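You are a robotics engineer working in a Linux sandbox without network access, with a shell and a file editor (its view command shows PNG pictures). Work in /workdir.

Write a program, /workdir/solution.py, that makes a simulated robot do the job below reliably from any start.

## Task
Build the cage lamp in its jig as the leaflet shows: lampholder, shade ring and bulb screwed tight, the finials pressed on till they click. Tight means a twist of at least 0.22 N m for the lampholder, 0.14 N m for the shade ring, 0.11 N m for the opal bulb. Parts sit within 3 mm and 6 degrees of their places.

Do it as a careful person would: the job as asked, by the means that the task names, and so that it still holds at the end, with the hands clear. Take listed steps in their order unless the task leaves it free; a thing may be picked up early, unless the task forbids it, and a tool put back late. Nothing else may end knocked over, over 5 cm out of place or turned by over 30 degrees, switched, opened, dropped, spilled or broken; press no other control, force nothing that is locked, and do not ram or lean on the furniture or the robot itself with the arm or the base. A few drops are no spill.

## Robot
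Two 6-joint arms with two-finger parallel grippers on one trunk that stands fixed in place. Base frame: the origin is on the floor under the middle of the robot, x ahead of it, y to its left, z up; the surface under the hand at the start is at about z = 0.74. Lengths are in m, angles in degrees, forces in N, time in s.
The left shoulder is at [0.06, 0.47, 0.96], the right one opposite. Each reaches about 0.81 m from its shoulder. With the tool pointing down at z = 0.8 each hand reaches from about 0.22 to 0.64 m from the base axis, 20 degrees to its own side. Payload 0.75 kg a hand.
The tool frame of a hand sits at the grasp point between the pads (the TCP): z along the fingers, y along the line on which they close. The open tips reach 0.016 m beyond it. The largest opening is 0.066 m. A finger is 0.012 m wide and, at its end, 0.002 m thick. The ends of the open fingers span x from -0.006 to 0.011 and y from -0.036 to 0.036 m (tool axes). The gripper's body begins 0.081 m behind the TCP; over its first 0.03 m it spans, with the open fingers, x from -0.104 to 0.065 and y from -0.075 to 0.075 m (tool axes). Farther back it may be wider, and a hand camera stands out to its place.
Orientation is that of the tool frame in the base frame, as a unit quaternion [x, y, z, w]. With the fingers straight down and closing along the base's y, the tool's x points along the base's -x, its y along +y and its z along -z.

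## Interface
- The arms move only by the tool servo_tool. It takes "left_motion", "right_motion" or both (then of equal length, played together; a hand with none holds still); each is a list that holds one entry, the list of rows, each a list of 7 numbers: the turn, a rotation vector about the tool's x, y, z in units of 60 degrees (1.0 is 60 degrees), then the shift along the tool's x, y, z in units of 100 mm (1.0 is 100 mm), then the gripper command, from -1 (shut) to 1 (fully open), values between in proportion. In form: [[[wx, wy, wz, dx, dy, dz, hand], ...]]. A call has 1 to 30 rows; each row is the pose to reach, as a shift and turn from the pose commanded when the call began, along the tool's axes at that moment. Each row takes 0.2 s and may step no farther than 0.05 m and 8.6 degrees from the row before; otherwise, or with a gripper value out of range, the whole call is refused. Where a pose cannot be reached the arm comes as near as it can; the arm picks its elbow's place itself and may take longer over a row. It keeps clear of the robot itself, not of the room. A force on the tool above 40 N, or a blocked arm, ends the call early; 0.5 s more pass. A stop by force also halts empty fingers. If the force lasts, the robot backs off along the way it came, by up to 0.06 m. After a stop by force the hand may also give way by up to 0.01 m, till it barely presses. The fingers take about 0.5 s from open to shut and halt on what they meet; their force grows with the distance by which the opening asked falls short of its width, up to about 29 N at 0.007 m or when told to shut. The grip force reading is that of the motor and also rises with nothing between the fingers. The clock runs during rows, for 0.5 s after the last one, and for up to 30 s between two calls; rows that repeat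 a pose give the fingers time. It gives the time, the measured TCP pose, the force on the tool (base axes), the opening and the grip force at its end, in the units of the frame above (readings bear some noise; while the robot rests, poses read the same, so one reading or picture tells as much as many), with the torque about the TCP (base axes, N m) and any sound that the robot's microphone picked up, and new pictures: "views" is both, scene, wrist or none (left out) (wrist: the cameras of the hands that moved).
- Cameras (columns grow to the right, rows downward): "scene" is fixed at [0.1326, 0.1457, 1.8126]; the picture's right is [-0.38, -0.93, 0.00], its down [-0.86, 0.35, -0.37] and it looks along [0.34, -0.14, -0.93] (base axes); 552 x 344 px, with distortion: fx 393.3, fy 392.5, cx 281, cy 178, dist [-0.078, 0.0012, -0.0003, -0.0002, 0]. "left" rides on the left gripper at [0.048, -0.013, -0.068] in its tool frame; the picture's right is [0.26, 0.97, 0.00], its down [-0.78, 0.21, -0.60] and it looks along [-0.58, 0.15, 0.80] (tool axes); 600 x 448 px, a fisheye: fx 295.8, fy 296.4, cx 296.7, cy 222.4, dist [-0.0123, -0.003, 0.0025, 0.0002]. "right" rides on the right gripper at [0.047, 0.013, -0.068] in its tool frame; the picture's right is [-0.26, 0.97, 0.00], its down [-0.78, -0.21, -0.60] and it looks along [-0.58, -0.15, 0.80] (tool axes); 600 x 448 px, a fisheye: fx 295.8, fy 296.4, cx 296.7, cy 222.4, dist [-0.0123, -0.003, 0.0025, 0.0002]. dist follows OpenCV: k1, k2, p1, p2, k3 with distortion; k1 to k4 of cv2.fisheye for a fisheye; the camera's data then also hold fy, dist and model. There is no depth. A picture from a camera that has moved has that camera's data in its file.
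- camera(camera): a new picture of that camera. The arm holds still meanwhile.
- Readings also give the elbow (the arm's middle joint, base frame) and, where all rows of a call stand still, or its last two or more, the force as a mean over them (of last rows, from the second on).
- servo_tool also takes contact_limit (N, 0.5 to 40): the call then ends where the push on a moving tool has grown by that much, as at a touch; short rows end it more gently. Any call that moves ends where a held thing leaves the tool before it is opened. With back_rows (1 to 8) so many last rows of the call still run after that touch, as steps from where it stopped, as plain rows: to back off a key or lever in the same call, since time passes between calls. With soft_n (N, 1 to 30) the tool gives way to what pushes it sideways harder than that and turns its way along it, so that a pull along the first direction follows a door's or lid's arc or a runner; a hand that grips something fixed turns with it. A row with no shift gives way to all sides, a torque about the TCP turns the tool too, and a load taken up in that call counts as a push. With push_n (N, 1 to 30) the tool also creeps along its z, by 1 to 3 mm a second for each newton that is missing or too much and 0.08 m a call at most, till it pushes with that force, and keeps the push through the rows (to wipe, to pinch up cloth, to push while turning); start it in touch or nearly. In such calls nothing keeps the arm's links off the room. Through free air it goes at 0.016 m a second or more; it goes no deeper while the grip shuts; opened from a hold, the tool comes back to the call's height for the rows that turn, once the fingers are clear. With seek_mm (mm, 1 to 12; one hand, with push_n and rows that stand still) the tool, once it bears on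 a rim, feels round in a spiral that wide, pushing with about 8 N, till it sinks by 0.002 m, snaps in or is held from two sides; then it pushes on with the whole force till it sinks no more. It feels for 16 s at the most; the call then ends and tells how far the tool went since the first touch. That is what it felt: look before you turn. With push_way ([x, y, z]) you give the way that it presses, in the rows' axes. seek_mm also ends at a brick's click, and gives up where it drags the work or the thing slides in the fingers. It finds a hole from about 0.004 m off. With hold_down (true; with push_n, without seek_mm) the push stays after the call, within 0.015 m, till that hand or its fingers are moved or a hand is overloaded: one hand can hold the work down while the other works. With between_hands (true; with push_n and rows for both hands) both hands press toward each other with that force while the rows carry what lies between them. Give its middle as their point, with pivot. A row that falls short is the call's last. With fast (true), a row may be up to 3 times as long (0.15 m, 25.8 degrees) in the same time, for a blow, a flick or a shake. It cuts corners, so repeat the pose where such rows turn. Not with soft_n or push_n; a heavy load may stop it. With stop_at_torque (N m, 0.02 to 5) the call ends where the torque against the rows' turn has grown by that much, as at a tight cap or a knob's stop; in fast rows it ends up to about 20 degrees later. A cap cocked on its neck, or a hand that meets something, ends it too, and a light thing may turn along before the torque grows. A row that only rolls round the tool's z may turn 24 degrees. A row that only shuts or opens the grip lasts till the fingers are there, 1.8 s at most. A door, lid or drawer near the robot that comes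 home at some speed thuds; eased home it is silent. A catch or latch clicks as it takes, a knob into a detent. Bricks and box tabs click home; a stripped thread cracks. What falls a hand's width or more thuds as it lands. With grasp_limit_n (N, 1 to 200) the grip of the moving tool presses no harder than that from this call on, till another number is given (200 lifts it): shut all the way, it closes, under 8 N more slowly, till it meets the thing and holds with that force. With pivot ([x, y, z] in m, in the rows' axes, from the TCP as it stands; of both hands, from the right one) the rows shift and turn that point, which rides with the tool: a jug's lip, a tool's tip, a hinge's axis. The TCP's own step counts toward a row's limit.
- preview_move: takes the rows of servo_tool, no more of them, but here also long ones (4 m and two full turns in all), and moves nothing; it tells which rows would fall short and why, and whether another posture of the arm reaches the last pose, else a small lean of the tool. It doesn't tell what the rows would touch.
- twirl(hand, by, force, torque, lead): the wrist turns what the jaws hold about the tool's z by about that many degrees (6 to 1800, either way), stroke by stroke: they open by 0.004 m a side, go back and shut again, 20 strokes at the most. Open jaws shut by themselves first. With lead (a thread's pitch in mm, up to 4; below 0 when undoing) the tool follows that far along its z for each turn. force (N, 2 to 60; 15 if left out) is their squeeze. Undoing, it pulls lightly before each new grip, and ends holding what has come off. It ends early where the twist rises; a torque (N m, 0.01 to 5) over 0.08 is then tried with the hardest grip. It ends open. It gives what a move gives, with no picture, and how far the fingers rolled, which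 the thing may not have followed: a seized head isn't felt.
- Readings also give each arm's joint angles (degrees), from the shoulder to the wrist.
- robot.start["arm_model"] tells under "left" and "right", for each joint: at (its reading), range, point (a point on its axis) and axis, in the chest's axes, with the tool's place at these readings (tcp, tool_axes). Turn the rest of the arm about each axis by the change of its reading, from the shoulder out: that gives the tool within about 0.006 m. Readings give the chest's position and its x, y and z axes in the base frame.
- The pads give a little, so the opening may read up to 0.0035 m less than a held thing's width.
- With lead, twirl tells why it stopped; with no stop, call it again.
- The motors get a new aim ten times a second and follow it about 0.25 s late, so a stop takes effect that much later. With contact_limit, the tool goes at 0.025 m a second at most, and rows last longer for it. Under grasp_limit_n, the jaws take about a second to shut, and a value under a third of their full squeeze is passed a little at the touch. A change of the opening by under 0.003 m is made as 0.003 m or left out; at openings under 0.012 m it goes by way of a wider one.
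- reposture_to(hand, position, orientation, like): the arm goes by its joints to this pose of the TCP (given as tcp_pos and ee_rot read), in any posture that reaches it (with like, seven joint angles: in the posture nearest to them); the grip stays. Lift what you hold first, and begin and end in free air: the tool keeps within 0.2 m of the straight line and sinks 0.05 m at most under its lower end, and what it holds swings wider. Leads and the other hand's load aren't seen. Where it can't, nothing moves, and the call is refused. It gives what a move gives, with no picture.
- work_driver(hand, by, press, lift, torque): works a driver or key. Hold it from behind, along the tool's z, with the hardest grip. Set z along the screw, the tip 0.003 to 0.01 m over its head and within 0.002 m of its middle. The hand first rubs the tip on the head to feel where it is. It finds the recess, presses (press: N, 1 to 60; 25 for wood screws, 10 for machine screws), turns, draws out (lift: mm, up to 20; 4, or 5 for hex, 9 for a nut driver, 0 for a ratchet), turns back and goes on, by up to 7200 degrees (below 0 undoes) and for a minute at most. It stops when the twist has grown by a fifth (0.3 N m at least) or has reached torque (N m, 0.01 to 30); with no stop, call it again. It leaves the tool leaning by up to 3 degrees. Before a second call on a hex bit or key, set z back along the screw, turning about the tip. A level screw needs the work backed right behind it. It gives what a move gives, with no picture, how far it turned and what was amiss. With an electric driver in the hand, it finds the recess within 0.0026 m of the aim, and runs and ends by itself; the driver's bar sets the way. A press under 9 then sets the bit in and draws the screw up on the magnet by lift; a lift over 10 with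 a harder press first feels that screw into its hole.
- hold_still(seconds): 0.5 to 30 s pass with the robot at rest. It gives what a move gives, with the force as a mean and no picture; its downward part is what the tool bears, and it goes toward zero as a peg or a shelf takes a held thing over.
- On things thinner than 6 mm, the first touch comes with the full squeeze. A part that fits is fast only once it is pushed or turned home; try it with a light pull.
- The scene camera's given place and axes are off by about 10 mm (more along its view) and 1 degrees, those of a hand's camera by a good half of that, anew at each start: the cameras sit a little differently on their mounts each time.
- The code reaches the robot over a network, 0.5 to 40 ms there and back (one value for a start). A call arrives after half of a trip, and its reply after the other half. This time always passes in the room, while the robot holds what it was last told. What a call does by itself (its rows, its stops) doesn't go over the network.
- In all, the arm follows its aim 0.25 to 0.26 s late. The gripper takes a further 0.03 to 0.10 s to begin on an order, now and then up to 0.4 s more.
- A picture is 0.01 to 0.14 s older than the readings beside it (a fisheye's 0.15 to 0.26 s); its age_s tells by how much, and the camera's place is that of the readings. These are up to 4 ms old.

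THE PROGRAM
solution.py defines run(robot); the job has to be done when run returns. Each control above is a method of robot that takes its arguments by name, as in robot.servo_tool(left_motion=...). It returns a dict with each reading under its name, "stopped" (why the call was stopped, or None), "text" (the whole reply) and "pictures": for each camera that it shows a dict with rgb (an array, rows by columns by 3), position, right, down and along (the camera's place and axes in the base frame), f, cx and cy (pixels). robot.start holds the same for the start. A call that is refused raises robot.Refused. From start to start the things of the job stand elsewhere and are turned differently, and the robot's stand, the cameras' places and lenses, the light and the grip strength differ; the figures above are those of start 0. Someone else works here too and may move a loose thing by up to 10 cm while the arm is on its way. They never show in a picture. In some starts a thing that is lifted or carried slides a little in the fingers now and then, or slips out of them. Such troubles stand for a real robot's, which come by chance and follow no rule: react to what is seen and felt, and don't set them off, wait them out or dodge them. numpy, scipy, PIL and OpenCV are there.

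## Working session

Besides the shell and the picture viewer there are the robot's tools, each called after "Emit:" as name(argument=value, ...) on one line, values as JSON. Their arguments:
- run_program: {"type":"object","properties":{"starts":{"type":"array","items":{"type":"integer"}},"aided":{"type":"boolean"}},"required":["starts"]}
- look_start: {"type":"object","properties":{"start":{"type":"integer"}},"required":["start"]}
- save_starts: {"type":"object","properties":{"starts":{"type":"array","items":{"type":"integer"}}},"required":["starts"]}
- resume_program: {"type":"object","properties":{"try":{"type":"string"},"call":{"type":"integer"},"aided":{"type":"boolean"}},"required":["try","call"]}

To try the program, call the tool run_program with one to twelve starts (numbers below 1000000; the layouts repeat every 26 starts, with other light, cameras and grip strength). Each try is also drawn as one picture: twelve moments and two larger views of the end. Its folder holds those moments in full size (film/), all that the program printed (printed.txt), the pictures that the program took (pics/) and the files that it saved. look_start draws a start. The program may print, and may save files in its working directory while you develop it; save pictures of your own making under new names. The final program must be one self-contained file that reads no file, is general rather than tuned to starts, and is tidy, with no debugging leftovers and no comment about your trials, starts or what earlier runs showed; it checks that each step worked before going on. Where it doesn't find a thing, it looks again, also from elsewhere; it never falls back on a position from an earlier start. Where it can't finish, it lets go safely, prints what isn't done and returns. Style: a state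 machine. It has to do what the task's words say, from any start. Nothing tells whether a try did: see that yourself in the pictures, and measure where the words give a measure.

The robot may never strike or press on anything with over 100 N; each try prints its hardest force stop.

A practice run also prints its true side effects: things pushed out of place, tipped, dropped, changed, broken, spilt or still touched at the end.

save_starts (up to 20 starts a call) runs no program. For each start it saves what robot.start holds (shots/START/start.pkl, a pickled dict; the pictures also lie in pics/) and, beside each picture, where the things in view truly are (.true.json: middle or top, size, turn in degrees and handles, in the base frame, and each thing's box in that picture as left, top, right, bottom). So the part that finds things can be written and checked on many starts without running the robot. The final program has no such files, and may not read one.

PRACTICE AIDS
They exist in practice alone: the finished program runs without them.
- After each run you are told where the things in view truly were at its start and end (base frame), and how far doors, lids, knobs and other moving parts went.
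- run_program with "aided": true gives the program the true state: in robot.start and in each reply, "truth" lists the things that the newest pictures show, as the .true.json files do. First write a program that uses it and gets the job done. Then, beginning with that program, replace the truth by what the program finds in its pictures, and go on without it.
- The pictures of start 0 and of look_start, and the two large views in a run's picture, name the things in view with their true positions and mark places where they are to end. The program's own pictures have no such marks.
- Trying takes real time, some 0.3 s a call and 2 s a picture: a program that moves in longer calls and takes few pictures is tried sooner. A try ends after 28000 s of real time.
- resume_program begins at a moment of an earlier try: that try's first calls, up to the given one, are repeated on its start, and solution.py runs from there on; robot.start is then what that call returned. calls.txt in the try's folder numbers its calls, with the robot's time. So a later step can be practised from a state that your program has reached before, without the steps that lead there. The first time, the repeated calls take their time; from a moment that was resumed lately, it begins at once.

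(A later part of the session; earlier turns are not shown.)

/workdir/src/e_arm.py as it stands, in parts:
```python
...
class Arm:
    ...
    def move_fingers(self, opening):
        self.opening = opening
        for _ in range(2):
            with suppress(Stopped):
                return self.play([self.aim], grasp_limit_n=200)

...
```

```bash
cd /workdir; cat rep.py | head -40; cat v/mock/{20,9,21,7,19,6,1,13,14,15,17,18,22,8,3,16,23,10,2,4,0}.txt | grep -v "^   routes\|The lamp" | sed -E 's/ \[[a-z]+ [0-9]+s\]//g' | cut -c1-560
```

```text
import sys,re,glob
# one line per part: states, insert heights, setbacks
for f in sorted(glob.glob('/workdir/runs/%s*/log.txt'%sys.argv[1])):
    print('==',f.split('/')[3]); line=''; st=''
    for l in open(f):
        m=re.match(r'([A-Z_]+) (.*?) ?\(call (\d+), (\d+)s, cpu (\d+)',l)
        if m:
            st=m[1]; last=m
            if st in('RECOVER','SEARCH') : line+=' %s@%s'%(st,m[3])
            if st=='INSERT': line+=' ins@%s:'%m[3]
            if st=='TIGHTEN': line+='|'
            continue
        if 'PLAN' in l:
            if line: print(line)
            line='%4s %4ss '%(last[3],last[4])+re.sub(r'cost |lean |eft|ight','',l.strip()[5:]).replace(' + '+l.split()[1],' +')
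        if 'SETBACK' in l and 'torque grew' not in l: line+=' !!'+l.strip()[8:90]
        if 'Error' in l: line+=' ##'+l.strip()[:150]
        g=re.search(r'servo [lr](\d+) .*seat\[(\S+) (\S+) (\S+)\]',l)
        if g and st=='INSERT': line+=('R' if int(g[1])==17 else '')+'%.0f,'%float(g[4])
        if 'FIT' in l:
            g=re.search(r' (\d\.\d\d)/(\d+) d\[(\S+) (\S+) (\S+)\]\[(\S+) (\S+) (\S+)\]',l)
            if g:
                v=[float(x) for x in g.groups()[2:]]
                line+=' %s%s(%.0f,%.0f)'%(st[0].lower(),g[1][1:],sum(x*x for x in v[:3])**.5,sum(x*x for x in v[3:])**.5)
        if st=='TIGHTEN' and re.search(r'servo [lr]1  ',l) and 'w%.0f'%0 not in l:
            T=re.search(r'T\[\S+ \S+ (\S+)\]',l)
            if T and float(T[1])>.24: line+=T[1][1:]
        g=re.search(r'(sound|heard)[^\n]{0,60}',l)
        if g: line+=' ~'+g[0]
    print(line); print('     end',last[3],last[4]+'s cpu',last[5])
20 [ 0.42 -0.05] cpu 63 sim 835 calls 304 pics 101  fini:l0.8(12>12)* cord:r0.3(0>0) coll:r0.9(24>24) hub:r0.0(12>12) lamp:r0.0(12>12) slee:r0.8(36>36) shad:r0.2(12>12) bulb:r0.4(43>36) rib:l0.7(63>47)+r0.7(33>36) rib:l3.7(45>48) rib:l1.2(52>51) rib:l0.9(45>24)+r0.9(2>0) rib:l2.4(14>12) rib:l0.9(33>17)+r0.9(14>12) hoop:r0.6(6>0) fini:r0.6(24>24) fini:r0.9(36>36) fini:l1.7(36>36) fini:l1.2(36>36) fini:l1.2(36>36) fini:r3.0(36>36)
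9 SETBACK in choose no way was found to carry the collar
9 [ 0.52 -0.15] cpu 7 sim 28 calls 16 pics 5  cord:r0.5(12>12)
21 SETBACK in choose no way was found to carry the hub
21 [0.53 0.  ] cpu 7 sim 68 calls 30 pics 10  cord:r2.3(35>36) coll:r0.9(36>36)
7 [ 0.52 -0.15] cpu 49 sim 880 calls 323 pics 106  fini:r1.5(24>24)* cord:r0.5(23>24) coll:r0.4(12>12) hub:r1.1(36>36) lamp:r0.0(12>12) slee:r0.8(12>12) shad:r0.4(12>12) bulb:r2.7(7>84) rib:l1.0(62>25)+r1.0(33>36) rib:l1.3(45>25)+r1.3(52>51) rib:l1.9(62>62) rib:l0.9(45>36)+r0.9(14>12) rib:l1.0(33>17)+r1.0(14>12) rib:l0.9(57>34)+r0.9(2>0) hoop:r0.7(6>0) fini:r0.4(0>0) fini:r0.9(24>24) fini:r1.0(24>24) fini:r1.3(36>36) fini:r3.4(48>48) fini:l5.1(48>48)* fini:r1.3(36>36)
19 [ 0.52 -0.  ] cpu 59 sim 894 calls 332 pics 105  cord:r2.8(24>24) coll:r0.7(24>24) hub:r1.0(36>36) lamp:r1.2(36>36) slee:l1.1(36>36) shad:r2.2(36>36) bulb:r1.7(47>48) rib:l2.8(46>47) rib:l1.5(45>25)+r1.5(52>51) rib:l2.1(55>56) rib:l1.6(45>36)+r1.6(26>24) rib:l2.6(45>30)+r2.6(52>51) rib:l1.0(73>30)+r1.0(38>36) hoop:r3.2(36>36) fini:l0.4(0>0)* fini:r3.4(48>48) fini:l0.4(0>0)* fini:r1.0(24>24) fini:l0.7(24>24) fini:l1.5(36>36) fini:l1.4(36>36) fini:l3.4(36>36)* fini:l4.1(48>48)
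6 SETBACK in choose no way was found to carry the hub
6 [ 0.48 -0.14] cpu 8 sim 114 calls 49 pics 12  fini:r1.3(24>24)* fini:r0.6(12>12)* cord:r0.4(23>24) coll:r0.4(24>24)
1 [0.51 0.05] cpu 135 sim 856 calls 311 pics 100  hub:l1.4(36>36)* cord:r1.1(36>36) coll:l0.8(24>24) hub:l0.7(24>24) lamp:r1.9(48>48) slee:l0.8(24>24) shad:r2.8(48>48) bulb:r1.9(31>48) rib:l2.8(46>47) rib:l2.9(45>48) rib:l2.0(55>56) rib:l1.8(33>54)+r1.8(50>48) rib:l1.7(52>51) rib:l1.0(73>30)+r1.0(38>36) hoop:r3.1(35>36) fini:l3.5(48>48) fini:l1.4(36>36) fini:l1.0(12>12) fini:l0.5(0>0)* fini:r1.3(36>36) fini:l1.2(36>36) fini:l2.3(36>36)
13 [ 0.47 -0.1 ] cpu 66 sim 915 calls 335 pics 105  fini:l1.5(24>24)* fini:r1.9(24>24)* cord:r0.3(11>12) coll:r0.2(0>0) hub:r0.0(12>12) lamp:r0.0(12>12) slee:r0.9(24>24) shad:r0.3(12>12) bulb:r1.9(18>60) rib:l2.8(55>56) rib:l1.3(62>25)+r1.3(33>36) rib:l1.2(52>51) rib:l0.8(45>24)+r0.8(2>0) rib:l1.0(33>17)+r1.0(14>12) rib:l0.9(73>45)+r0.9(2>0) hoop:r0.2(0>0) fini:r0.4(0>0) fini:r0.6(24>24) fini:r0.6(24>24) fini:r0.9(36>36) fini:r3.4(48>48) fini:l0.4(0>0)* fini:r2.1(24>24)
14 SETBACK in choose no way was found to carry the rib
14 [0.46 0.  ] cpu 35 sim 569 calls 211 pics 60  cord:r0.9(24>24) coll:l0.4(24>24) hub:r0.8(24>24) lamp:r0.7(36>36) slee:l0.9(36>36) shad:r1.2(24>24) bulb:r1.2(15>72) rib:l2.1(52>51) rib:l2.5(14>12) rib:l1.0(73>45)+r1.0(14>12) rib:l2.5(63>47)+r2.5(45>48) rib:l1.3(45>53)+r1.3(26>24)
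15 SETBACK in choose no way was found to carry the finial
15 [ 0.52 -0.15] cpu 48 sim 782 calls 290 pics 95  cord:r0.5(23>24) coll:r0.3(12>12) hub:r0.0(12>12) lamp:r0.0(12>12) slee:r1.0(36>36) shad:r0.5(12>12) bulb:r1.1(35>48) rib:l1.0(73>37)+r1.0(33>36) rib:l1.3(45>25)+r1.3(52>51) rib:l2.1(62>62) rib:l0.8(45>36)+r0.8(14>12) rib:l1.1(45>36)+r1.1(14>12) rib:l2.0(57>34)+r2.0(3>0) hoop:r0.2(12>12) fini:r0.5(12>12) fini:r0.8(24>24) fini:r0.9(24>24) fini:l0.5(0>0)* fini:r0.6(12>12)
17 SETBACK in bring no path was found for the left arm
17 [0.47 0.05] cpu 48 sim 429 calls 158 pics 41  fini:l0.4(0>0)* cord:r2.0(36>36) coll:l0.4(12>12) hub:r1.0(36>36) lamp:r1.5(36>36) slee:l0.8(24>24) shad:r1.8(36>36) bulb:r1.5(6>72) rib:l1.8(52>51) rib:l5.2(57>60) rib:l0.9(52>51)
18 SETBACK in bring no path was found for the left arm
18 [0.41 0.05] cpu 40 sim 427 calls 162 pics 41  fini:r2.0(36>36)* cord:r1.0(23>24) coll:l0.4(24>24) hub:l0.6(24>24) lamp:r1.0(36>36) slee:l0.6(12>12) shad:r1.6(24>24) bulb:r1.5(16>72) rib:l1.3(26>24) rib:l2.1(33>36) rib:l0.9(52>51)
22 [ 0.47 -0.1 ] cpu 64 sim 903 calls 326 pics 104  fini:r2.2(36>36)* cord:r0.7(35>36) coll:r0.4(24>24) hub:r0.0(12>12) lamp:r0.0(12>12) slee:r0.7(12>12) shad:r0.3(12>12) bulb:r1.8(19>60) rib:l2.9(55>56) rib:l1.4(62>25)+r1.4(33>36) rib:l1.2(52>51) rib:l0.8(45>24)+r0.8(2>0) rib:l1.1(33>17)+r1.1(14>12) rib:l1.0(73>45)+r1.0(2>0) hoop:r0.7(6>0) fini:r0.3(0>0) fini:r0.5(12>12) fini:r0.6(12>12) fini:l1.6(36>36) fini:r2.1(36>36) fini:l0.4(0>0)* fini:r2.2(36>36)
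8 SETBACK in bring no path was found for the left arm
8 [0.42 0.04] cpu 53 sim 501 calls 185 pics 51  fini:r0.4(0>0)* cord:r0.8(24>24) coll:l1.4(12>12) hub:l0.8(24>24) lamp:r1.0(36>36) slee:r0.8(24>24) shad:r1.4(36>36) bulb:r1.4(34>48) rib:l2.6(45>48) rib:l1.5(33>36) rib:l1.5(52>51) rib:l1.7(33>36) rib:l0.9(52>51)
3 [ 0.43 -0.1 ] cpu 66 sim 871 calls 326 pics 106  fini:r0.4(0>0)* cord:r0.4(23>24) coll:r0.5(24>24) hub:r0.0(0>0) lamp:r0.0(0>0) slee:r0.6(0>0) shad:r0.1(0>0) bulb:r2.5(7>72) rib:l1.2(52>51) rib:l0.8(63>47)+r0.8(33>36) rib:l0.9(45>24)+r0.9(2>0) rib:l1.0(62>47)+r1.0(33>36) rib:l0.7(33>17)+r0.7(14>12) rib:l1.0(57>34)+r1.0(2>0) hoop:r0.1(0>0) fini:r0.3(0>0) fini:r0.6(12>12) fini:r1.6(36>36) fini:l0.7(24>24)* fini:r0.8(12>12) fini:l3.0(48>48) fini:l1.0(36>36)
16 [ 0.42 -0.05] cpu 59 sim 878 calls 317 pics 103  fini:l0.4(0>0)* cord:r0.3(10>12) coll:r0.2(0>0) hub:r0.0(12>12) lamp:r2.5(18>72) slee:l1.4(36>36) shad:r0.2(12>12) bulb:r3.3(16>72) rib:l2.2(14>12) rib:l2.1(14>12) rib:l0.9(45>24)+r0.9(2>0) rib:l0.8(63>47)+r0.8(33>36) rib:l0.9(33>17)+r0.9(14>12) rib:l1.7(62>25)+r1.7(33>36) hoop:r0.1(0>0) fini:r1.6(12>12) fini:l1.0(36>36) fini:r2.0(0>0) fini:l1.3(36>36) fini:l1.2(36>36) fini:l1.2(24>24)
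23 [ 0.47 -0.1 ] cpu 59 sim 859 calls 324 pics 109  fini:r1.1(12>12)* cord:r0.1(0>0) coll:r0.3(12>12) hub:r0.1(12>12) lamp:r2.0(18>72) slee:r1.0(24>24) shad:r0.2(12>12) bulb:r2.9(7>69)+l2.9(120>60) rib:l1.1(45>36)+r1.1(26>24) rib:l1.0(63>25)+r1.0(33>36) rib:l0.8(45>24)+r0.8(2>0) rib:l0.9(62>25)+r0.9(33>36) rib:l0.9(45>24)+r0.9(2>0) rib:l1.4(62>25)+r1.4(33>36) hoop:r0.3(8>0) fini:r0.5(12>12) fini:r0.3(0>0) fini:r0.5(12>12) fini:r0.6(24>24) fini:l4.6(48>48) fini:l1.2(36>36)
10 [ 0.37 -0.1 ] cpu 68 sim 775 calls 287 pics 98  cord:r0.0(12>12) coll:r0.7(12>12) hub:r0.0(12>12) lamp:r0.0(0>0) slee:r0.6(0>0) shad:r0.1(0>0) bulb:r3.6(21>95) rib:l3.1(55>56) rib:r3.4(45>48) rib:l1.2(52>51) rib:l0.8(45>24)+r0.8(2>0) rib:l2.4(14>12) rib:l0.7(33>17)+r0.7(14>12) hoop:r0.1(0>0) fini:r0.6(12>12) fini:r0.7(12>12) fini:r1.6(36>36) fini:l1.2(24>24) fini:l1.3(24>24) fini:l2.1(36>36)
2 [ 0.42 -0.1 ] cpu 72 sim 905 calls 336 pics 107  slee:r0.0(12>12)* fini:r0.5(12>12)* fini:r0.7(24>24)* cord:r0.3(11>12) coll:r0.5(12>12) hub:r0.0(0>0) lamp:r0.0(0>0) slee:r0.6(0>0) shad:r0.1(0>0) bulb:r0.7(43>36) rib:l1.2(52>51) rib:l0.8(62>47)+r0.8(33>36) rib:l0.9(45>24)+r0.9(2>0) rib:l1.0(62>47)+r1.0(33>36) rib:l0.7(33>17)+r0.7(14>12) rib:l0.9(62>26)+r0.9(9>12) hoop:r2.0(12>12) fini:r0.5(0>0) fini:r0.6(24>24) fini:r0.8(24>24) fini:r1.1(12>12) fini:l3.6(48>48) fini:l1.6(36>36)
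4 [ 0.52 -0.1 ] cpu 55 sim 846 calls 317 pics 106  fini:l1.0(24>24)* cord:r0.5(23>24) coll:r1.0(12>12) hub:r0.1(12>12) lamp:r0.1(24>24) slee:r0.8(24>24) shad:r0.8(24>24) bulb:r3.5(17>84) rib:l1.5(73>37)+r1.5(33>36) rib:l1.3(45>25)+r1.3(52>51) rib:l1.8(62>62) rib:l0.9(45>36)+r0.9(14>12) rib:l1.5(45>36)+r1.5(26>24) rib:l0.9(33>17)+r0.9(14>12) hoop:r0.3(12>12) fini:r1.1(36>36) fini:r0.6(24>24) fini:r0.9(24>24) fini:r1.3(36>36) fini:l3.1(48>48) fini:l0.4(0>0)* fini:r2.0(36>36)
0 [ 0.47 -0.04] cpu 72 sim 844 calls 306 pics 101  fini:l1.0(12>12)* cord:r0.3(11>12) coll:r0.4(12>12) hub:r1.8(36>36) lamp:r0.2(24>24) slee:r0.8(24>24) shad:r0.7(24>24) bulb:r1.7(34>48) rib:l1.3(45>25)+r1.3(52>51) rib:l0.9(45>24)+r0.9(14>12) rib:l1.1(52>51) rib:l3.1(46>47) rib:l1.2(52>51) rib:l2.5(21>47)+r2.5(62>60) hoop:r0.4(12>12) fini:r1.1(36>36) fini:r0.6(12>12) fini:l1.9(36>36) fini:l1.1(24>24) fini:l1.3(36>36) fini:l4.3(48>48)
```

```bash
cd /workdir && grep -v camera runs/016_start17/log.txt | sed -n '/FETCH rib/,$p' | sed -E 's/ F\[[^]]*\] T\[[^]]*\]//; s/grasp_limit_n=200//; s/ wall.*//; s/ drift.*//' | head -120 | cut -c1-230
```

```text
FETCH rib (call 99, 248s, cpu 46)
  102 258.6s servo l26  hold[200.0 36.5 -37.2][-2.3 -51.5 87.9] w23.1  
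  103 264.3s servo l26  hold[-2.5 -0.7 -50.1][0.1 -0.2 -0.1] w23.1  
  FIT 0104_17_rib 1 rib 0.82/181 d[0.7 0.3 -0.4][-0.0 -0.3 -0.1]
GRASP rib (call 103, 264s, cpu 50)
  105 267.3s servo l12  hold[-0.4 -1.3 -1.2][0.3 -0.1 0.3] w23.1  
  106 268.6s servo l4  hold[0.7 -0.8 -0.9][0.3 -0.1 0.1] w23.1  
  107 269.6s servo l1   hold[0.6 -0.9 -0.9][0.2 -0.1 0.2] w5.0  
  108 271.5s servo l7  seat[21.2 376.3 -24.3][-1.6 1.6 -90.3] w5.0  
BRING rib (call 108, 272s, cpu 50)
  109 277.6s servo l25  seat[104.9 450.5 37.5][71.2 -5.3 -153.9] w5.0  
  110 282.9s servo l24  seat[182.0 251.2 175.3][-31.5 -5.6 55.7] w5.0  
  111 288.2s servo l24  seat[-2.3 1.2 28.9][0.5 0.5 -0.1] w5.0  
ALIGN rib (call 111, 288s, cpu 50)
  113 292.2s servo r15   w65.7  
  FIT 0114_18_rib 2 rib 0.78/227 d[-0.6 -0.4 0.6][0.1 -0.3 0.5] | jig 0.68/133 | cord grip 0.00/0 hub 0.90/175 d[0.2 -0.1 0.0][0.0 0.0 -0.1]
INSERT rib (call 113, 292s, cpu 51)
  115 294.1s servo l6  seat[-0.5 1.0 21.9][0.3 0.4 0.2] w5.0  
  116 297.0s servo l12  seat[-0.3 0.3 14.7][0.1 0.1 0.0] w5.0  
  117 300.0s servo l12  seat[1.4 0.7 -0.2][-0.4 0.0 0.4] w5.0  
RELEASE rib (call 117, 300s, cpu 51)
  118 300.9s servo l1   hold[1.6 -0.1 0.4][-0.6 -0.3 0.6] w23.1  
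  119 303.4s servo l10  hold[1.8 -0.3 -50.2][-0.7 -0.2 0.6] w23.1  
VERIFY rib (call 119, 303s, cpu 51)
  FIT 0121_19_rib 2 rib 0.78/381 d[0.3 0.2 -0.2][-1.4 -0.2 -0.5] | jig 0.72/180 | cord grip 0.00/0 hub 0.88/225 d[0.1 -0.1 0.0][-0.1 -0.1 -0.6]
  FIT 0121_20_rib 2 rib 0.17/348 d[-0.1 -0.5 -0.1][1.7 0.6 2.1] | jig 0.71/182 | cord grip 0.00/0 hub 0.84/225 d[0.1 -0.1 0.0][-0.2 -0.0 -0.6]
CHOOSE rib (call 119, 303s, cpu 52)
  PLAN rib left cost 3.8 lean 45>47
FETCH rib (call 119, 303s, cpu 52)
  122 308.6s servo l16  hold[-1.3 -0.1 -49.0][0.1 -0.1 -0.4] w23.1  
  FIT 0123_21_rib 1 rib 0.79/183 d[0.1 -0.0 0.4][0.3 -0.6 0.5]
GRASP rib (call 122, 309s, cpu 53)
  124 311.4s servo l11  hold[0.6 0.1 -0.5][-0.2 -0.2 0.1] w23.1  
  125 312.3s servo l1   hold[1.3 0.1 -0.5][-0.1 0.1 -0.2] w4.0  
  126 314.8s servo l10  seat[-17.0 194.3 -23.4][-0.8 2.3 -28.8] w4.0  
BRING rib (call 126, 315s, cpu 53)
  127 320.4s servo r25   w65.7  
  128 325.8s servo l22  seat[95.7 85.9 166.7][-7.8 -17.5 -19.6] w4.0  
  129 330.5s servo l21  seat[-2.8 -1.1 31.3][-0.2 0.6 -0.0] w4.0  
ALIGN rib (call 129, 330s, cpu 53)
  131 337.1s servo r28   w65.7  
  FIT 0132_22_rib 2 rib 0.73/195 d[2.3 3.3 -1.3][0.6 -0.4 -1.1] | jig 0.63/72 | cord grip 0.00/0 hub 0.83/151 d[0.1 0.0 0.0][-0.2 0.1 -0.6]
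INSERT rib (call 131, 337s, cpu 54)
  133 338.8s servo l5  seat[-2.8 -0.5 26.2][-0.3 0.5 0.2] w4.0  
  134 341.7s servo l12  seat[0.7 -1.0 20.8][-0.5 -0.3 0.1] w4.0  
  SETBACK the left arm cannot reach a pose
RECOVER rib (call 134, 342s, cpu 54)
  135 343.9s servo l8  seat[-0.3 -0.8 35.2][-0.6 -0.2 0.2] w4.0  
BRING rib (call 135, 344s, cpu 54)
  136 345.2s servo l4  seat[-2.8 0.7 29.1][0.4 0.6 0.1] w4.0  
ALIGN rib (call 136, 345s, cpu 54)
  FIT 0139_23_rib 3 rib 0.78/340 d[-3.1 4.1 -2.5][1.4 1.0 -1.8] | jig 0.62/132 | cord grip 0.00/0 hub 0.84/297 d[0.1 0.1 0.0][-0.3 0.0 -0.7]
INSERT rib (call 136, 345s, cpu 55)
  140 351.1s servo l22  seat[0.2 0.3 17.7][-0.3 -0.1 -0.0] w4.0  
  141 353.2s servo l8  seat[16.1 11.4 8.1][-0.5 -1.7 1.6] w4.0  
  142 354.9s servo l6  seat[16.1 12.1 1.0][-0.4 -1.3 1.5] w4.0  
RELEASE rib (call 142, 355s, cpu 55)
  143 355.9s servo l1   hold[-13.0 4.9 -15.0][-0.1 -1.2 -1.9] w22.1  
  144 357.8s servo l7  hold[-9.8 4.5 -67.9][-0.5 -1.5 -1.9] w22.1  
VERIFY rib (call 144, 358s, cpu 55)
  FIT 0146_24_rib 2 rib 0.28/391 d[-0.0 0.1 0.1][-1.8 0.8 3.7] | jig 0.66/81 | cord grip 0.00/0 hub 0.86/177 d[0.0 -0.0 0.0][-0.1 0.1 -1.2]
  FIT 0146_25_rib 2 rib 0.19/391 d[0.0 0.3 -1.0][-1.6 2.3 4.1] | jig 0.65/80 | cord grip 0.00/0 hub 0.85/174 d[0.0 -0.1 0.0][-0.1 0.1 -1.2]
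  147 362.6s servo l17  hold[12.1 -35.7 -110.6][-5.4 -18.3 -85.3] w66.0  
  148 366.3s servo l16  hold[-108.6 -99.0 -66.3][14.9 -34.9 -142.5] w66.0  
  FIT 0149_26_rib 3 rib 0.20/549 d[0.3 0.2 0.0][-2.3 1.7 2.6] | jig 0.72/155 | cord grip 0.00/0 hub 0.89/314 d[-0.0 -0.1 0.0][-0.3 -0.0 -1.2]
  FIT 0149_27_rib 3 rib 0.16/574 d[-0.4 0.6 -1.6][-1.1 -0.0 3.7] | jig 0.72/153 | cord grip 0.00/0 hub 0.88/313 d[0.0 -0.1 0.0][-0.2 0.0 -1.2]
  150 369.2s servo r7   w65.7  
  FIT 0151_28_rib 3 rib 0.15/553 d[-0.2 0.3 0.1][-1.9 1.4 0.1] | jig 0.71/171 | cord grip 0.00/0 hub 0.90/417 d[-0.1 -0.1 0.0][-0.3 0.0 -1.4]
  FIT 0151_29_rib 3 rib 0.13/571 d[0.1 0.5 -0.8][-1.0 1.7 -0.1] | jig 0.71/170 | cord grip 0.00/0 hub 0.90/428 d[-0.1 -0.1 0.0][-0.3 0.0 -1.4]
  SETBACK the rib is not on its seat
RECOVER rib (call 150, 369s, cpu 57)
  152 370.8s servo r1    w21.8  
  153 372.8s servo r7   w21.8  
SEARCH rib (call 153, 373s, cpu 57)
  155 375.8s servo r8   w66.0  
  FIT 0156_30_rib 2 rib 0.17/368 d[0.3 0.0 -0.1][-1.4 0.4 -1.5] | jig 0.72/150 | cord grip 0.00/0 hub 0.89/259 d[-0.1 -0.1 0.0][-0.4 0.1 -1.4]
  FIT 0156_31_rib 2 rib 0.17/384 d[0.2 0.5 -0.7][-0.2 -0.5 1.2] | jig 0.72/150 | cord grip 0.00/0 hub 0.88/268 d[-0.1 -0.2 0.0][-0.3 0.2 -1.4]
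  157 382.0s servo l24   w66.0  
TIDY  (call 157, 382s, cpu 61)
CHOOSE  (call 157, 382s, cpu 61)
  PLAN rib left cost 4.1 lean 45>47
FETCH rib (call 157, 382s, cpu 62)
  161 390.5s servo l25  hold[-0.4 0.0 -51.3][0.1 -0.1 0.2] w21.5  
  FIT 0162_32_rib 1 rib 0.78/198 d[0.2 0.6 0.3][0.3 -0.5 0.7]
GRASP rib (call 161, 390s, cpu 62)
  163 393.7s servo l13  hold[0.6 0.1 -1.1][-0.1 0.3 -0.4] w21.5  
  164 394.6s servo l1   hold[0.6 0.1 -1.2][-0.1 0.3 -0.4] w4.0  
  165 397.3s servo l11  seat[-17.3 244.9 -23.7][-0.5 2.2 -27.3] w4.0  
BRING rib (call 165, 397s, cpu 62)
  166 403.5s servo r28   w66.0  
  167 407.9s servo l18  seat[98.3 94.5 141.5][-5.7 -13.7 -14.0] w4.0  
  168 412.0s servo l18  seat[-2.0 -0.6 31.1][-0.1 0.5 -0.2] w4.0  
ALIGN rib (call 168, 412s, cpu 62)
  170 418.7s servo r29   w66.0  
  FIT 0172_33_rib 3 rib 0.74/362 d[2.8 6.7 -2.9][1.2 -1.2 -5.4] | jig 0.63/140 | cord grip 0.08/1 hub 0.86/294 d[0.1 -0.0 0.0][-0.3 0.1 -1.3]
INSERT rib (call 170, 419s, cpu 63)
  SETBACK the left arm cannot reach a pose
RECOVER rib (call 170, 419s, cpu 63)
  173 420.8s servo l5  seat[-0.9 5.8 31.3][0.9 -0.4 -5.6] w4.0  
REPLAN rib (call 173, 421s, cpu 63)
BRING rib (call 173, 421s, cpu 63)
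  SETBACK the left arm cannot reach a pose
RECOVER rib (call 173, 421s, cpu 63)
  174 422.2s servo l4  seat[-2.8 6.1 28.6][1.1 0.0 -5.5] w4.0  
REPLAN rib (call 174, 422s, cpu 63)
BRING rib (call 174, 422s, cpu 63)
  SETBACK the left arm cannot reach a pose
RECOVER rib (call 174, 422s, cpu 63)
  175 423.8s servo l5  seat[-4.3 5.8 32.0][1.1 0.4 -5.5] w4.0  
REPLAN rib (call 175, 424s, cpu 63)
BRING rib (call 175, 424s, cpu 63)
  SETBACK the left arm cannot reach a pose
RECOVER rib (call 175, 424s, cpu 63)
  176 425.4s servo l5  seat[-5.1 4.6 40.8][0.6 0.5 -5.6] w4.0  
REPLAN rib (call 176, 425s, cpu 63)
BRING rib (call 176, 425s, cpu 63)
  SETBACK the left arm cannot reach a pose
RECOVER rib (call 176, 425s, cpu 63)
  177 427.1s servo l5  seat[-6.8 3.7 45.7][0.4 0.7 -5.7] w4.0  
REPLAN rib (call 177, 427s, cpu 63)
```

```bash
cd /workdir; ls; wc -l src/*
```

```text
__pycache__
ba.py
ba2.py
cal0.pkl
cfg.json
crop.py
dev.py
exp
free.pkl
geo.py
ins.py
kfit.py
m.pkl
mk.sh
mkdev.sh
mock.py
mont.py
pics
probe.pkl
rep.py
runs
shapes_try.py
shots
showfit.py
solution.py
src
src_ctx6
start0
sub.py
t.py
tab.py
tt.py
tune.py
v
x.pkl
x0.pkl
   160 src/a_head.py
   227 src/b_views.py
   167 src/c_shapes.py
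   182 src/d_vision.py
   211 src/e_arm.py
   161 src/f_plan.py
    89 src/g_parts.py
   107 src/h_find.py
   308 src/i_carry.py
   225 src/j_cell.py
   278 src/k_job.py
  2115 total
```

```bash
cd /workdir; cat src/a_head.py src/c_shapes.py
```

```text
"""Builds the cage lamp in its jig, as a state machine for the two-armed robot."""
from collections import Counter, namedtuple
from contextlib import suppress
from functools import cache, cached_property
from itertools import islice

import cv2
import numpy as np
from scipy.spatial import cKDTree
from scipy.spatial.transform import Rotation

TABLE = 0.74
UP = np.array([0.0, 0.0, 1.0])
SIDES = {"left": -1.0, "right": 1.0}
rad = np.radians
norm = np.linalg.norm


class Setback(Exception):
    """A step did not come out as it should."""


class Stopped(Setback):
    """A move ended before its last row."""


class Lost(Setback):
    """A part is not where it was thought to be."""


# ---------------------------------------------------------------- geometry

def unit(v):
    return v / np.maximum(norm(v, axis=-1, keepdims=True), 1e-12)


def wrap(angle, period=2 * np.pi):
    return (angle + period / 2) % period - period / 2


def rot(axis, angle):
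    """Rotation matrices about the x (0), y (1) or z (2) axis, for one angle or many."""
    angle = np.asarray(angle, float)
    i, j = (axis + 1) % 3, (axis + 2) % 3
    m = np.zeros(angle.shape + (3, 3))
    m[..., axis, axis] = 1
    m[..., i, i] = m[..., j, j] = np.cos(angle)
    m[..., j, i] = np.sin(angle)
    m[..., i, j] = -m[..., j, i]
    return m


def turn(rotvec):
    return Rotation.from_rotvec(rotvec).as_matrix()


def rotvec(matrix):
    return Rotation.from_matrix(matrix).as_rotvec()


def pose(place=(0, 0, 0), axes=np.eye(3)):
    """The matrices of one pose or many."""
    t = np.zeros(np.broadcast_shapes(np.shape(place)[:-1], axes.shape[:-2]) + (4, 4))
    t[..., :3, :3], t[..., :3, 3], t[..., 3, 3] = axes, place, 1
    return t


def inverse(t):
    return pose(-t[:3, :3].T @ t[:3, 3], t[:3, :3].T)


def apply(t, points):
    return np.asarray(points, float) @ t[:3, :3].T + t[:3, 3]


def shifted(t, by):
    return pose(t[..., :3, 3] + by, t[..., :3, :3])


def raised(t, height):
    return shifted(t, UP * height)


def backed(t, by):
    return shifted(t, -by * t[..., :3, 2])


def turned(t, vector, about):
    """The pose t after a turn by a rotation vector about a point."""
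    r = turn(vector)
    return pose(about + r @ (t[:3, 3] - about), r @ t[:3, :3])


def between(a, b, share):
    return pose(a[:3, 3] + share * (b[:3, 3] - a[:3, 3]),
                turn(share * rotvec(b[:3, :3] @ a[:3, :3].T)) @ a[:3, :3])


def apart(a, b):
    """Distance and angle between two poses."""
    return norm(a[:3, 3] - b[:3, 3]), norm(rotvec(a[:3, :3] @ b[:3, :3].T))


def heading(v):
    return np.arctan2(v[1], v[0])


def polar(radius, angle, z=0.0):
    radius, angle, z = np.broadcast_arrays(radius, angle, z)
    return np.stack([radius * np.cos(angle), radius * np.sin(angle), z], -1)


def tool_axes(yaw, lean=0.0, roll=0.0):
    """Fingers down and leaning toward yaw, the way that the hand's camera faces."""
    return rot(2, yaw) @ rot(1, -lean) @ np.diag([-1.0, 1.0, -1.0]) @ rot(2, roll)


# -------------------------------------------------------------- kinematics

UPPER_ARM = np.array([0.05955, 0.0, 0.3])
FOREARM = 0.3
HAND = 0.2


def shoulder(side):
    return np.array([0.06, -0.47 * SIDES[side], 0.96])


def chain(side, q):
    """Elbow, wrist, TCP and tool axes for joint angles q (one set or many)."""
    s, q = SIDES[side], np.asarray(q)
    r = rot(2, s * q[..., 0]) @ rot(1, q[..., 1])
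    elbow = shoulder(side) + r @ UPPER_ARM
    r = r @ rot(1, q[..., 2])
    wrist = elbow + FOREARM * r[..., 2]
    r = r @ rot(2, s * q[..., 3]) @ rot(1, q[..., 4]) @ rot(2, s * q[..., 5])
    return elbow, wrist, wrist + HAND * r[..., 2], r


def forward(side, q):
    return pose(*chain(side, q)[2:])


def backward(side, t):
    """Joint angles for tool poses t, elbow up and wrist bent down; NaN beyond reach."""
    s = SIDES[side]
    w = t[..., :3, 3] - HAND * t[..., :3, 2] - shoulder(side)
    upper, crank = norm(UPPER_ARM), np.arctan2(UPPER_ARM[0], UPPER_ARM[2])
    cos = ((w * w).sum(-1) - upper ** 2 - FOREARM ** 2) / (2 * upper * FOREARM)
    bend = np.arccos(np.where(np.abs(cos) <= 1, cos, np.nan))
    swing = np.arctan2(w[..., 1], w[..., 0])
    rise = (np.arctan2(np.hypot(w[..., 0], w[..., 1]), w[..., 2])
            - np.arctan2(FOREARM * np.sin(bend), upper + FOREARM * cos))
    m = np.swapaxes(rot(2, swing) @ rot(1, rise + bend), -1, -2) @ t[..., :3, :3]
    return np.stack([s * swing, rise - crank, bend + crank,
                     s * np.arctan2(m[..., 1, 2], m[..., 0, 2]),
                     np.arccos(np.clip(m[..., 2, 2], -1, 1)),
                     s * np.arctan2(m[..., 2, 1], -m[..., 2, 0])], -1)


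# ------------------------------------------------------------------ shapes
# Shapes are given in millimetres, as stacks of rings that run counter-clockwise.

BEAD = 0.0025
DARK, PLAIN, BRIGHT = -1, 0, 1
SIXTHS = rad(60) * np.arange(6)


def ring(radius, z, sides=48):
    return polar(radius, np.arange(sides) * 2 * np.pi / sides, z)


def hexagon(flats, z):
    return ring(flats / np.sqrt(3), z, 6)


def oblong(x0, x1, y0, y1, z):
    return np.array([[x1, y0, z], [x1, y1, z], [x0, y1, z], [x0, y0, z]], float)


def lathe(*profile):
    return np.array([ring(radius, z) for radius, z in profile])


def box(x0, x1, y0, y1, z0, z1):
    return np.array([oblong(x0, x1, y0, y1, z) for z in (z0, z1)])


def bar(path, across, width, depth):
    """A bar along a flat path: its width lies across the path's plane, its depth in it."""
    path, across = np.array(path, float), np.array(across, float)
    ways = unit(np.diff(path, axis=0))
    ways = np.vstack([ways[:1], unit(ways[1:] + ways[:-1]) / norm(ways[1:] + ways[:-1], axis=1)[:, None] * 2,
                      ways[-1:]])
    section = oblong(-depth / 2, depth / 2, -width / 2, width / 2, 0)
    return path[:, None] + section[:, :1] * np.cross(across, ways)[:, None] + section[:, 1:2] * across


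def six_round(rings):
    return [rings @ rot(2, angle).T for angle in SIXTHS]


class Shape:
    """The edges and the skin of a thing. Solids and marks (outlines on a level face) come
    with their tone against what is around them."""

    def __init__(self, solids, marks=(), spacing=2.0):
        self.spacing, self.rows, skin = spacing, [], []
        for rings, tone in solids:
            ends = [np.broadcast_to(r.mean(0), r.shape)[None] for r in (rings[0], rings[-1])]
            a = np.concatenate([ends[0], rings, ends[1]])
            b = np.roll(a, -1, 1)
            faces = unit(np.cross(b[1:] - a[:-1], a[1:] - b[:-1]))
            self.add(a[1:-1], b[1:-1], faces[:-1], faces[1:], tone)
            self.add(a[1:-2], a[2:-1], np.roll(faces, 1, 1)[1:-1], faces[1:-1], tone)
            for i, k in np.ndindex(faces.shape[:2]):
                corners = np.array([[a[i, k], b[i, k]], [a[i + 1, k], b[i + 1, k]]])
                u, v = (self.shares(norm(np.diff(corners, axis=n), axis=-1).max(), 2 * spacing) for n in (0, 1))
                skin.append(np.einsum("ia,jb,abc->ijc", np.c_[1 - u, u], np.c_[1 - v, v], corners).reshape(-1, 3)
                            - 2 * faces[i, k])
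        for outline, tone in marks:
            after = np.roll(outline, -1, 0)
            facing = np.broadcast_to(unit(np.cross(outline, after).sum(0)), outline.shape)
            self.add(outline, after, facing, facing, tone, np.cross(after - outline, facing))
        rows = np.concatenate(self.rows)
        self.points, self.ways, self.outward = rows[:, :3] / 1000, rows[:, 3:6], rows[:, 6:9]
        self.faces, self.tones = rows[:, 9:15].reshape(-1, 2, 3), rows[:, 15]
        self.marked = rows[:, 16] > 0
        self.sharp = (self.faces[:, 0] * self.faces[:, 1]).sum(1) < 0.8
        skin = np.concatenate(skin)
        self.beads = skin[np.unique(np.round(skin / (1.6 * spacing)), axis=0, return_index=True)[1]] / 1000
        self.bead = BEAD * max(1, spacing / 2.5)
        coarse = self.beads[np.unique(np.round(self.beads / 0.009), axis=0, return_index=True)[1]]
        self.coarse = np.c_[coarse, np.full(len(coarse), 0.004)]
        self.middle = (self.points.min(0) + self.points.max(0)) / 2
        self.radius = norm(self.points - self.middle, axis=1).max()

    @staticmethod
    def shares(length, spacing):
        count = max(1, round(length / spacing))
        return (np.arange(count) + 0.5) / count

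    def add(self, starts, ends, one, other, tone, outward=None):
        marked = outward is not None
        columns = (starts, ends, one, other, outward if marked else one + other)
        for a, b, m, n, out in zip(*(np.reshape(c, (-1, 3)) for c in columns)):
            shares = self.shares(norm(b - a), self.spacing)[:, None]
            rest = np.r_[unit(b - a), unit(out), m, n, tone, marked]
            self.rows.append(np.hstack([a + shares * (b - a), np.tile(rest, (len(shares), 1))]))


def balls(x0, x1, y0, y1, z0, z1, radius):
    """Spheres that fill a box, as rows of centre and radius in metres."""
    lines = [np.linspace(a + 0.7 * radius, b - 0.7 * radius, int(np.ceil((b - a) / (1.4 * radius))))
             if b - a > 2 * radius else [(a + b) / 2] for a, b in ((x0, x1), (y0, y1), (z0, z1))]
    centres = np.stack(np.meshgrid(*lines), -1).reshape(-1, 3)
    return np.c_[centres, np.full(len(centres), radius)] / 1000


def finger_balls():
    rows, z = [], 15.0
    while z > -75:
        x0, x1, y0, y1 = (np.interp(-z, [-16, 0, 40, 55], column) for column in
                          ([-2, -7, -26, -33], [8, 13, 24, 27], [0, 0, 2, 3], [2.5, 8, 27, 29]))
        radius = max((y1 - y0) / 2, 1.5)
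        rows.append(balls(x0, x1, y0, y1, z, z, radius))
        z -= 1.3 * radius
    return np.vstack(rows)


FINGER = finger_balls()
PALM = np.vstack([balls(-38, 20, -80, 80, -103, -75, 15), balls(-35, 25, -28, 28, -140, -100, 30),
                  balls(-104, -45, -38, 38, -152, -97, 25), balls(28, 70, -30, 30, -108, -62, 17),
                  balls(-35, 35, -35, 35, -245, -130, 42)])
SLAB = np.array([0.177, 0.837])  # The top front edge of what the arms stand on, as x and z.
BODY = np.array([np.r_[shoulder(side) - drop * UP, radius] for side in SIDES
                 for drop, radius in ((0.1, 0.075), (0.19, 0.1))])


def fingers(opening):
    finger = FINGER + [0, opening / 2, 0, 0]
    return np.vstack([finger, finger * [1, -1, 1, 1]])


def hand_balls(opening):
    return np.vstack([fingers(opening), PALM])


def placed(t, spheres):
    return np.c_[apply(t, spheres[:, :3]), spheres[:, 3]]


RIB_PATH = np.array([(x, 0, z) for x, z in ((0, 4.4), (0, 26.3), (31.8, 46.3), (59.9, 118.8), (35.7, 154.9), (35.7, 166.3))])
DOME = [(27.3 * np.cos(a), 76.3 + 27.3 * np.sin(a)) for a in rad(np.arange(0, 81, 16))]
SLANT = pose((0, 0, 4), rot(1, rad(30)))

SHAPES = {
    "jig": lambda: Shape(
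        [(box(-54.8, 54.8, -54.8, 54.8, 0, 11.8), PLAIN), (lathe((21, 11.8), (21, 33)), PLAIN)],
        [(hexagon(22.6, 33), DARK)] + [(ring(4, 12, 12) + [x, y, 0], PLAIN) for x in (-42, 42) for y in (-42, 42)]),
    "racks": lambda: Shape(
        [(box(75, 135, -415, -165, 0, 24), PLAIN), (box(-5, 45, 140, 440, 0, 24), PLAIN),
         (box(-160, 30, -321, -309, 0, 12), PLAIN), (box(-160, 30, -391, -379, 0, 12), PLAIN)], spacing=2.5),
    "leaflet": lambda: Shape([(apply(SLANT, box(0, 4, -210, 210, 0, 301)), BRIGHT)], spacing=6),
    "cord grip": lambda: Shape(
        [(np.array([hexagon(21.6, 0.1), hexagon(21.6, 30)]), DARK), (np.array([hexagon(13.7, 30), hexagon(13.7, 85)]), DARK),
         (lathe((4.3, 85), (4.3, 97.9)), DARK)], spacing=1.5),
    "collar": lambda: Shape([(lathe((19, 0.1), (26.8, 5), (26.8, 16)), DARK)], [(ring(8.3, 16, 24), DARK)]),
    "hub": lambda: Shape(
        [(lathe((52, 0), (52, 26)), DARK), (lathe((15, 26), (15, 40)), PLAIN)],
        [(hexagon(14.3, 40), DARK)] + [(slot @ rot(2, rad(30)).T, DARK) for slot in six_round(oblong(35, 45, -2.6, 2.6, 26))]),
    "lampholder": lambda: Shape(
        [(lathe((19.1, 0.3), (19.1, 56)), PLAIN)],
        [(ring(13.4, 56, 32), DARK), (ring(5.3, 0.3, 24)[::-1], DARK)]),
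    "sleeve": lambda: Shape([(lathe((22, 0.3), (22, 49.2)), DARK)], [(ring(19.7, 49.2), DARK)]),
    "shade ring": lambda: Shape([(lathe((26.9, 0.3), (26.9, 11.4)), DARK)], [(ring(19.4, 11.4), PLAIN)]),
    "bulb": lambda: Shape([(lathe((12.7, 0), (12.7, 25)), PLAIN), (lathe((14.3, 25), (17.2, 40), (25.6, 66), *DOME), BRIGHT)]),
    "rib": lambda: Shape(
        [(bar(RIB_PATH, (0, 1, 0), 4, 5.2), DARK), (box(-5.4, 10.8, -5.2, 5.2, 0, 4.4), DARK),
         (box(-4.7, 4.7, -1.8, 1.8, -21.4, 0), DARK), (box(28.4, 43, -2, 2, 166.3, 170.7), DARK),
         (lathe((1.7, 170.7), (1.7, 180), (0.3, 184.5))[:, ::4] + [35.7, 0, 0], PLAIN)], spacing=1.5),
    "hoop": lambda: Shape(
        [(part, DARK) for part in six_round(bar(polar(76.3, np.linspace(0.11, rad(60) - 0.11, 8), 2.5), UP, 4.4, 9.3))
         + six_round(box(66, 86.8, -8.2, 8.2, 0.3, 4.7))],
        [(eye, DARK) for eye in six_round(oblong(71.2, 81.6, -2.7, 2.7, 4.7))]),
    "finial": lambda: Shape([(lathe((7.4, 0), (7.4, 9.5), (6.4, 14), (3, 16.2))[:, ::2], PLAIN)], spacing=1.2),
}
```

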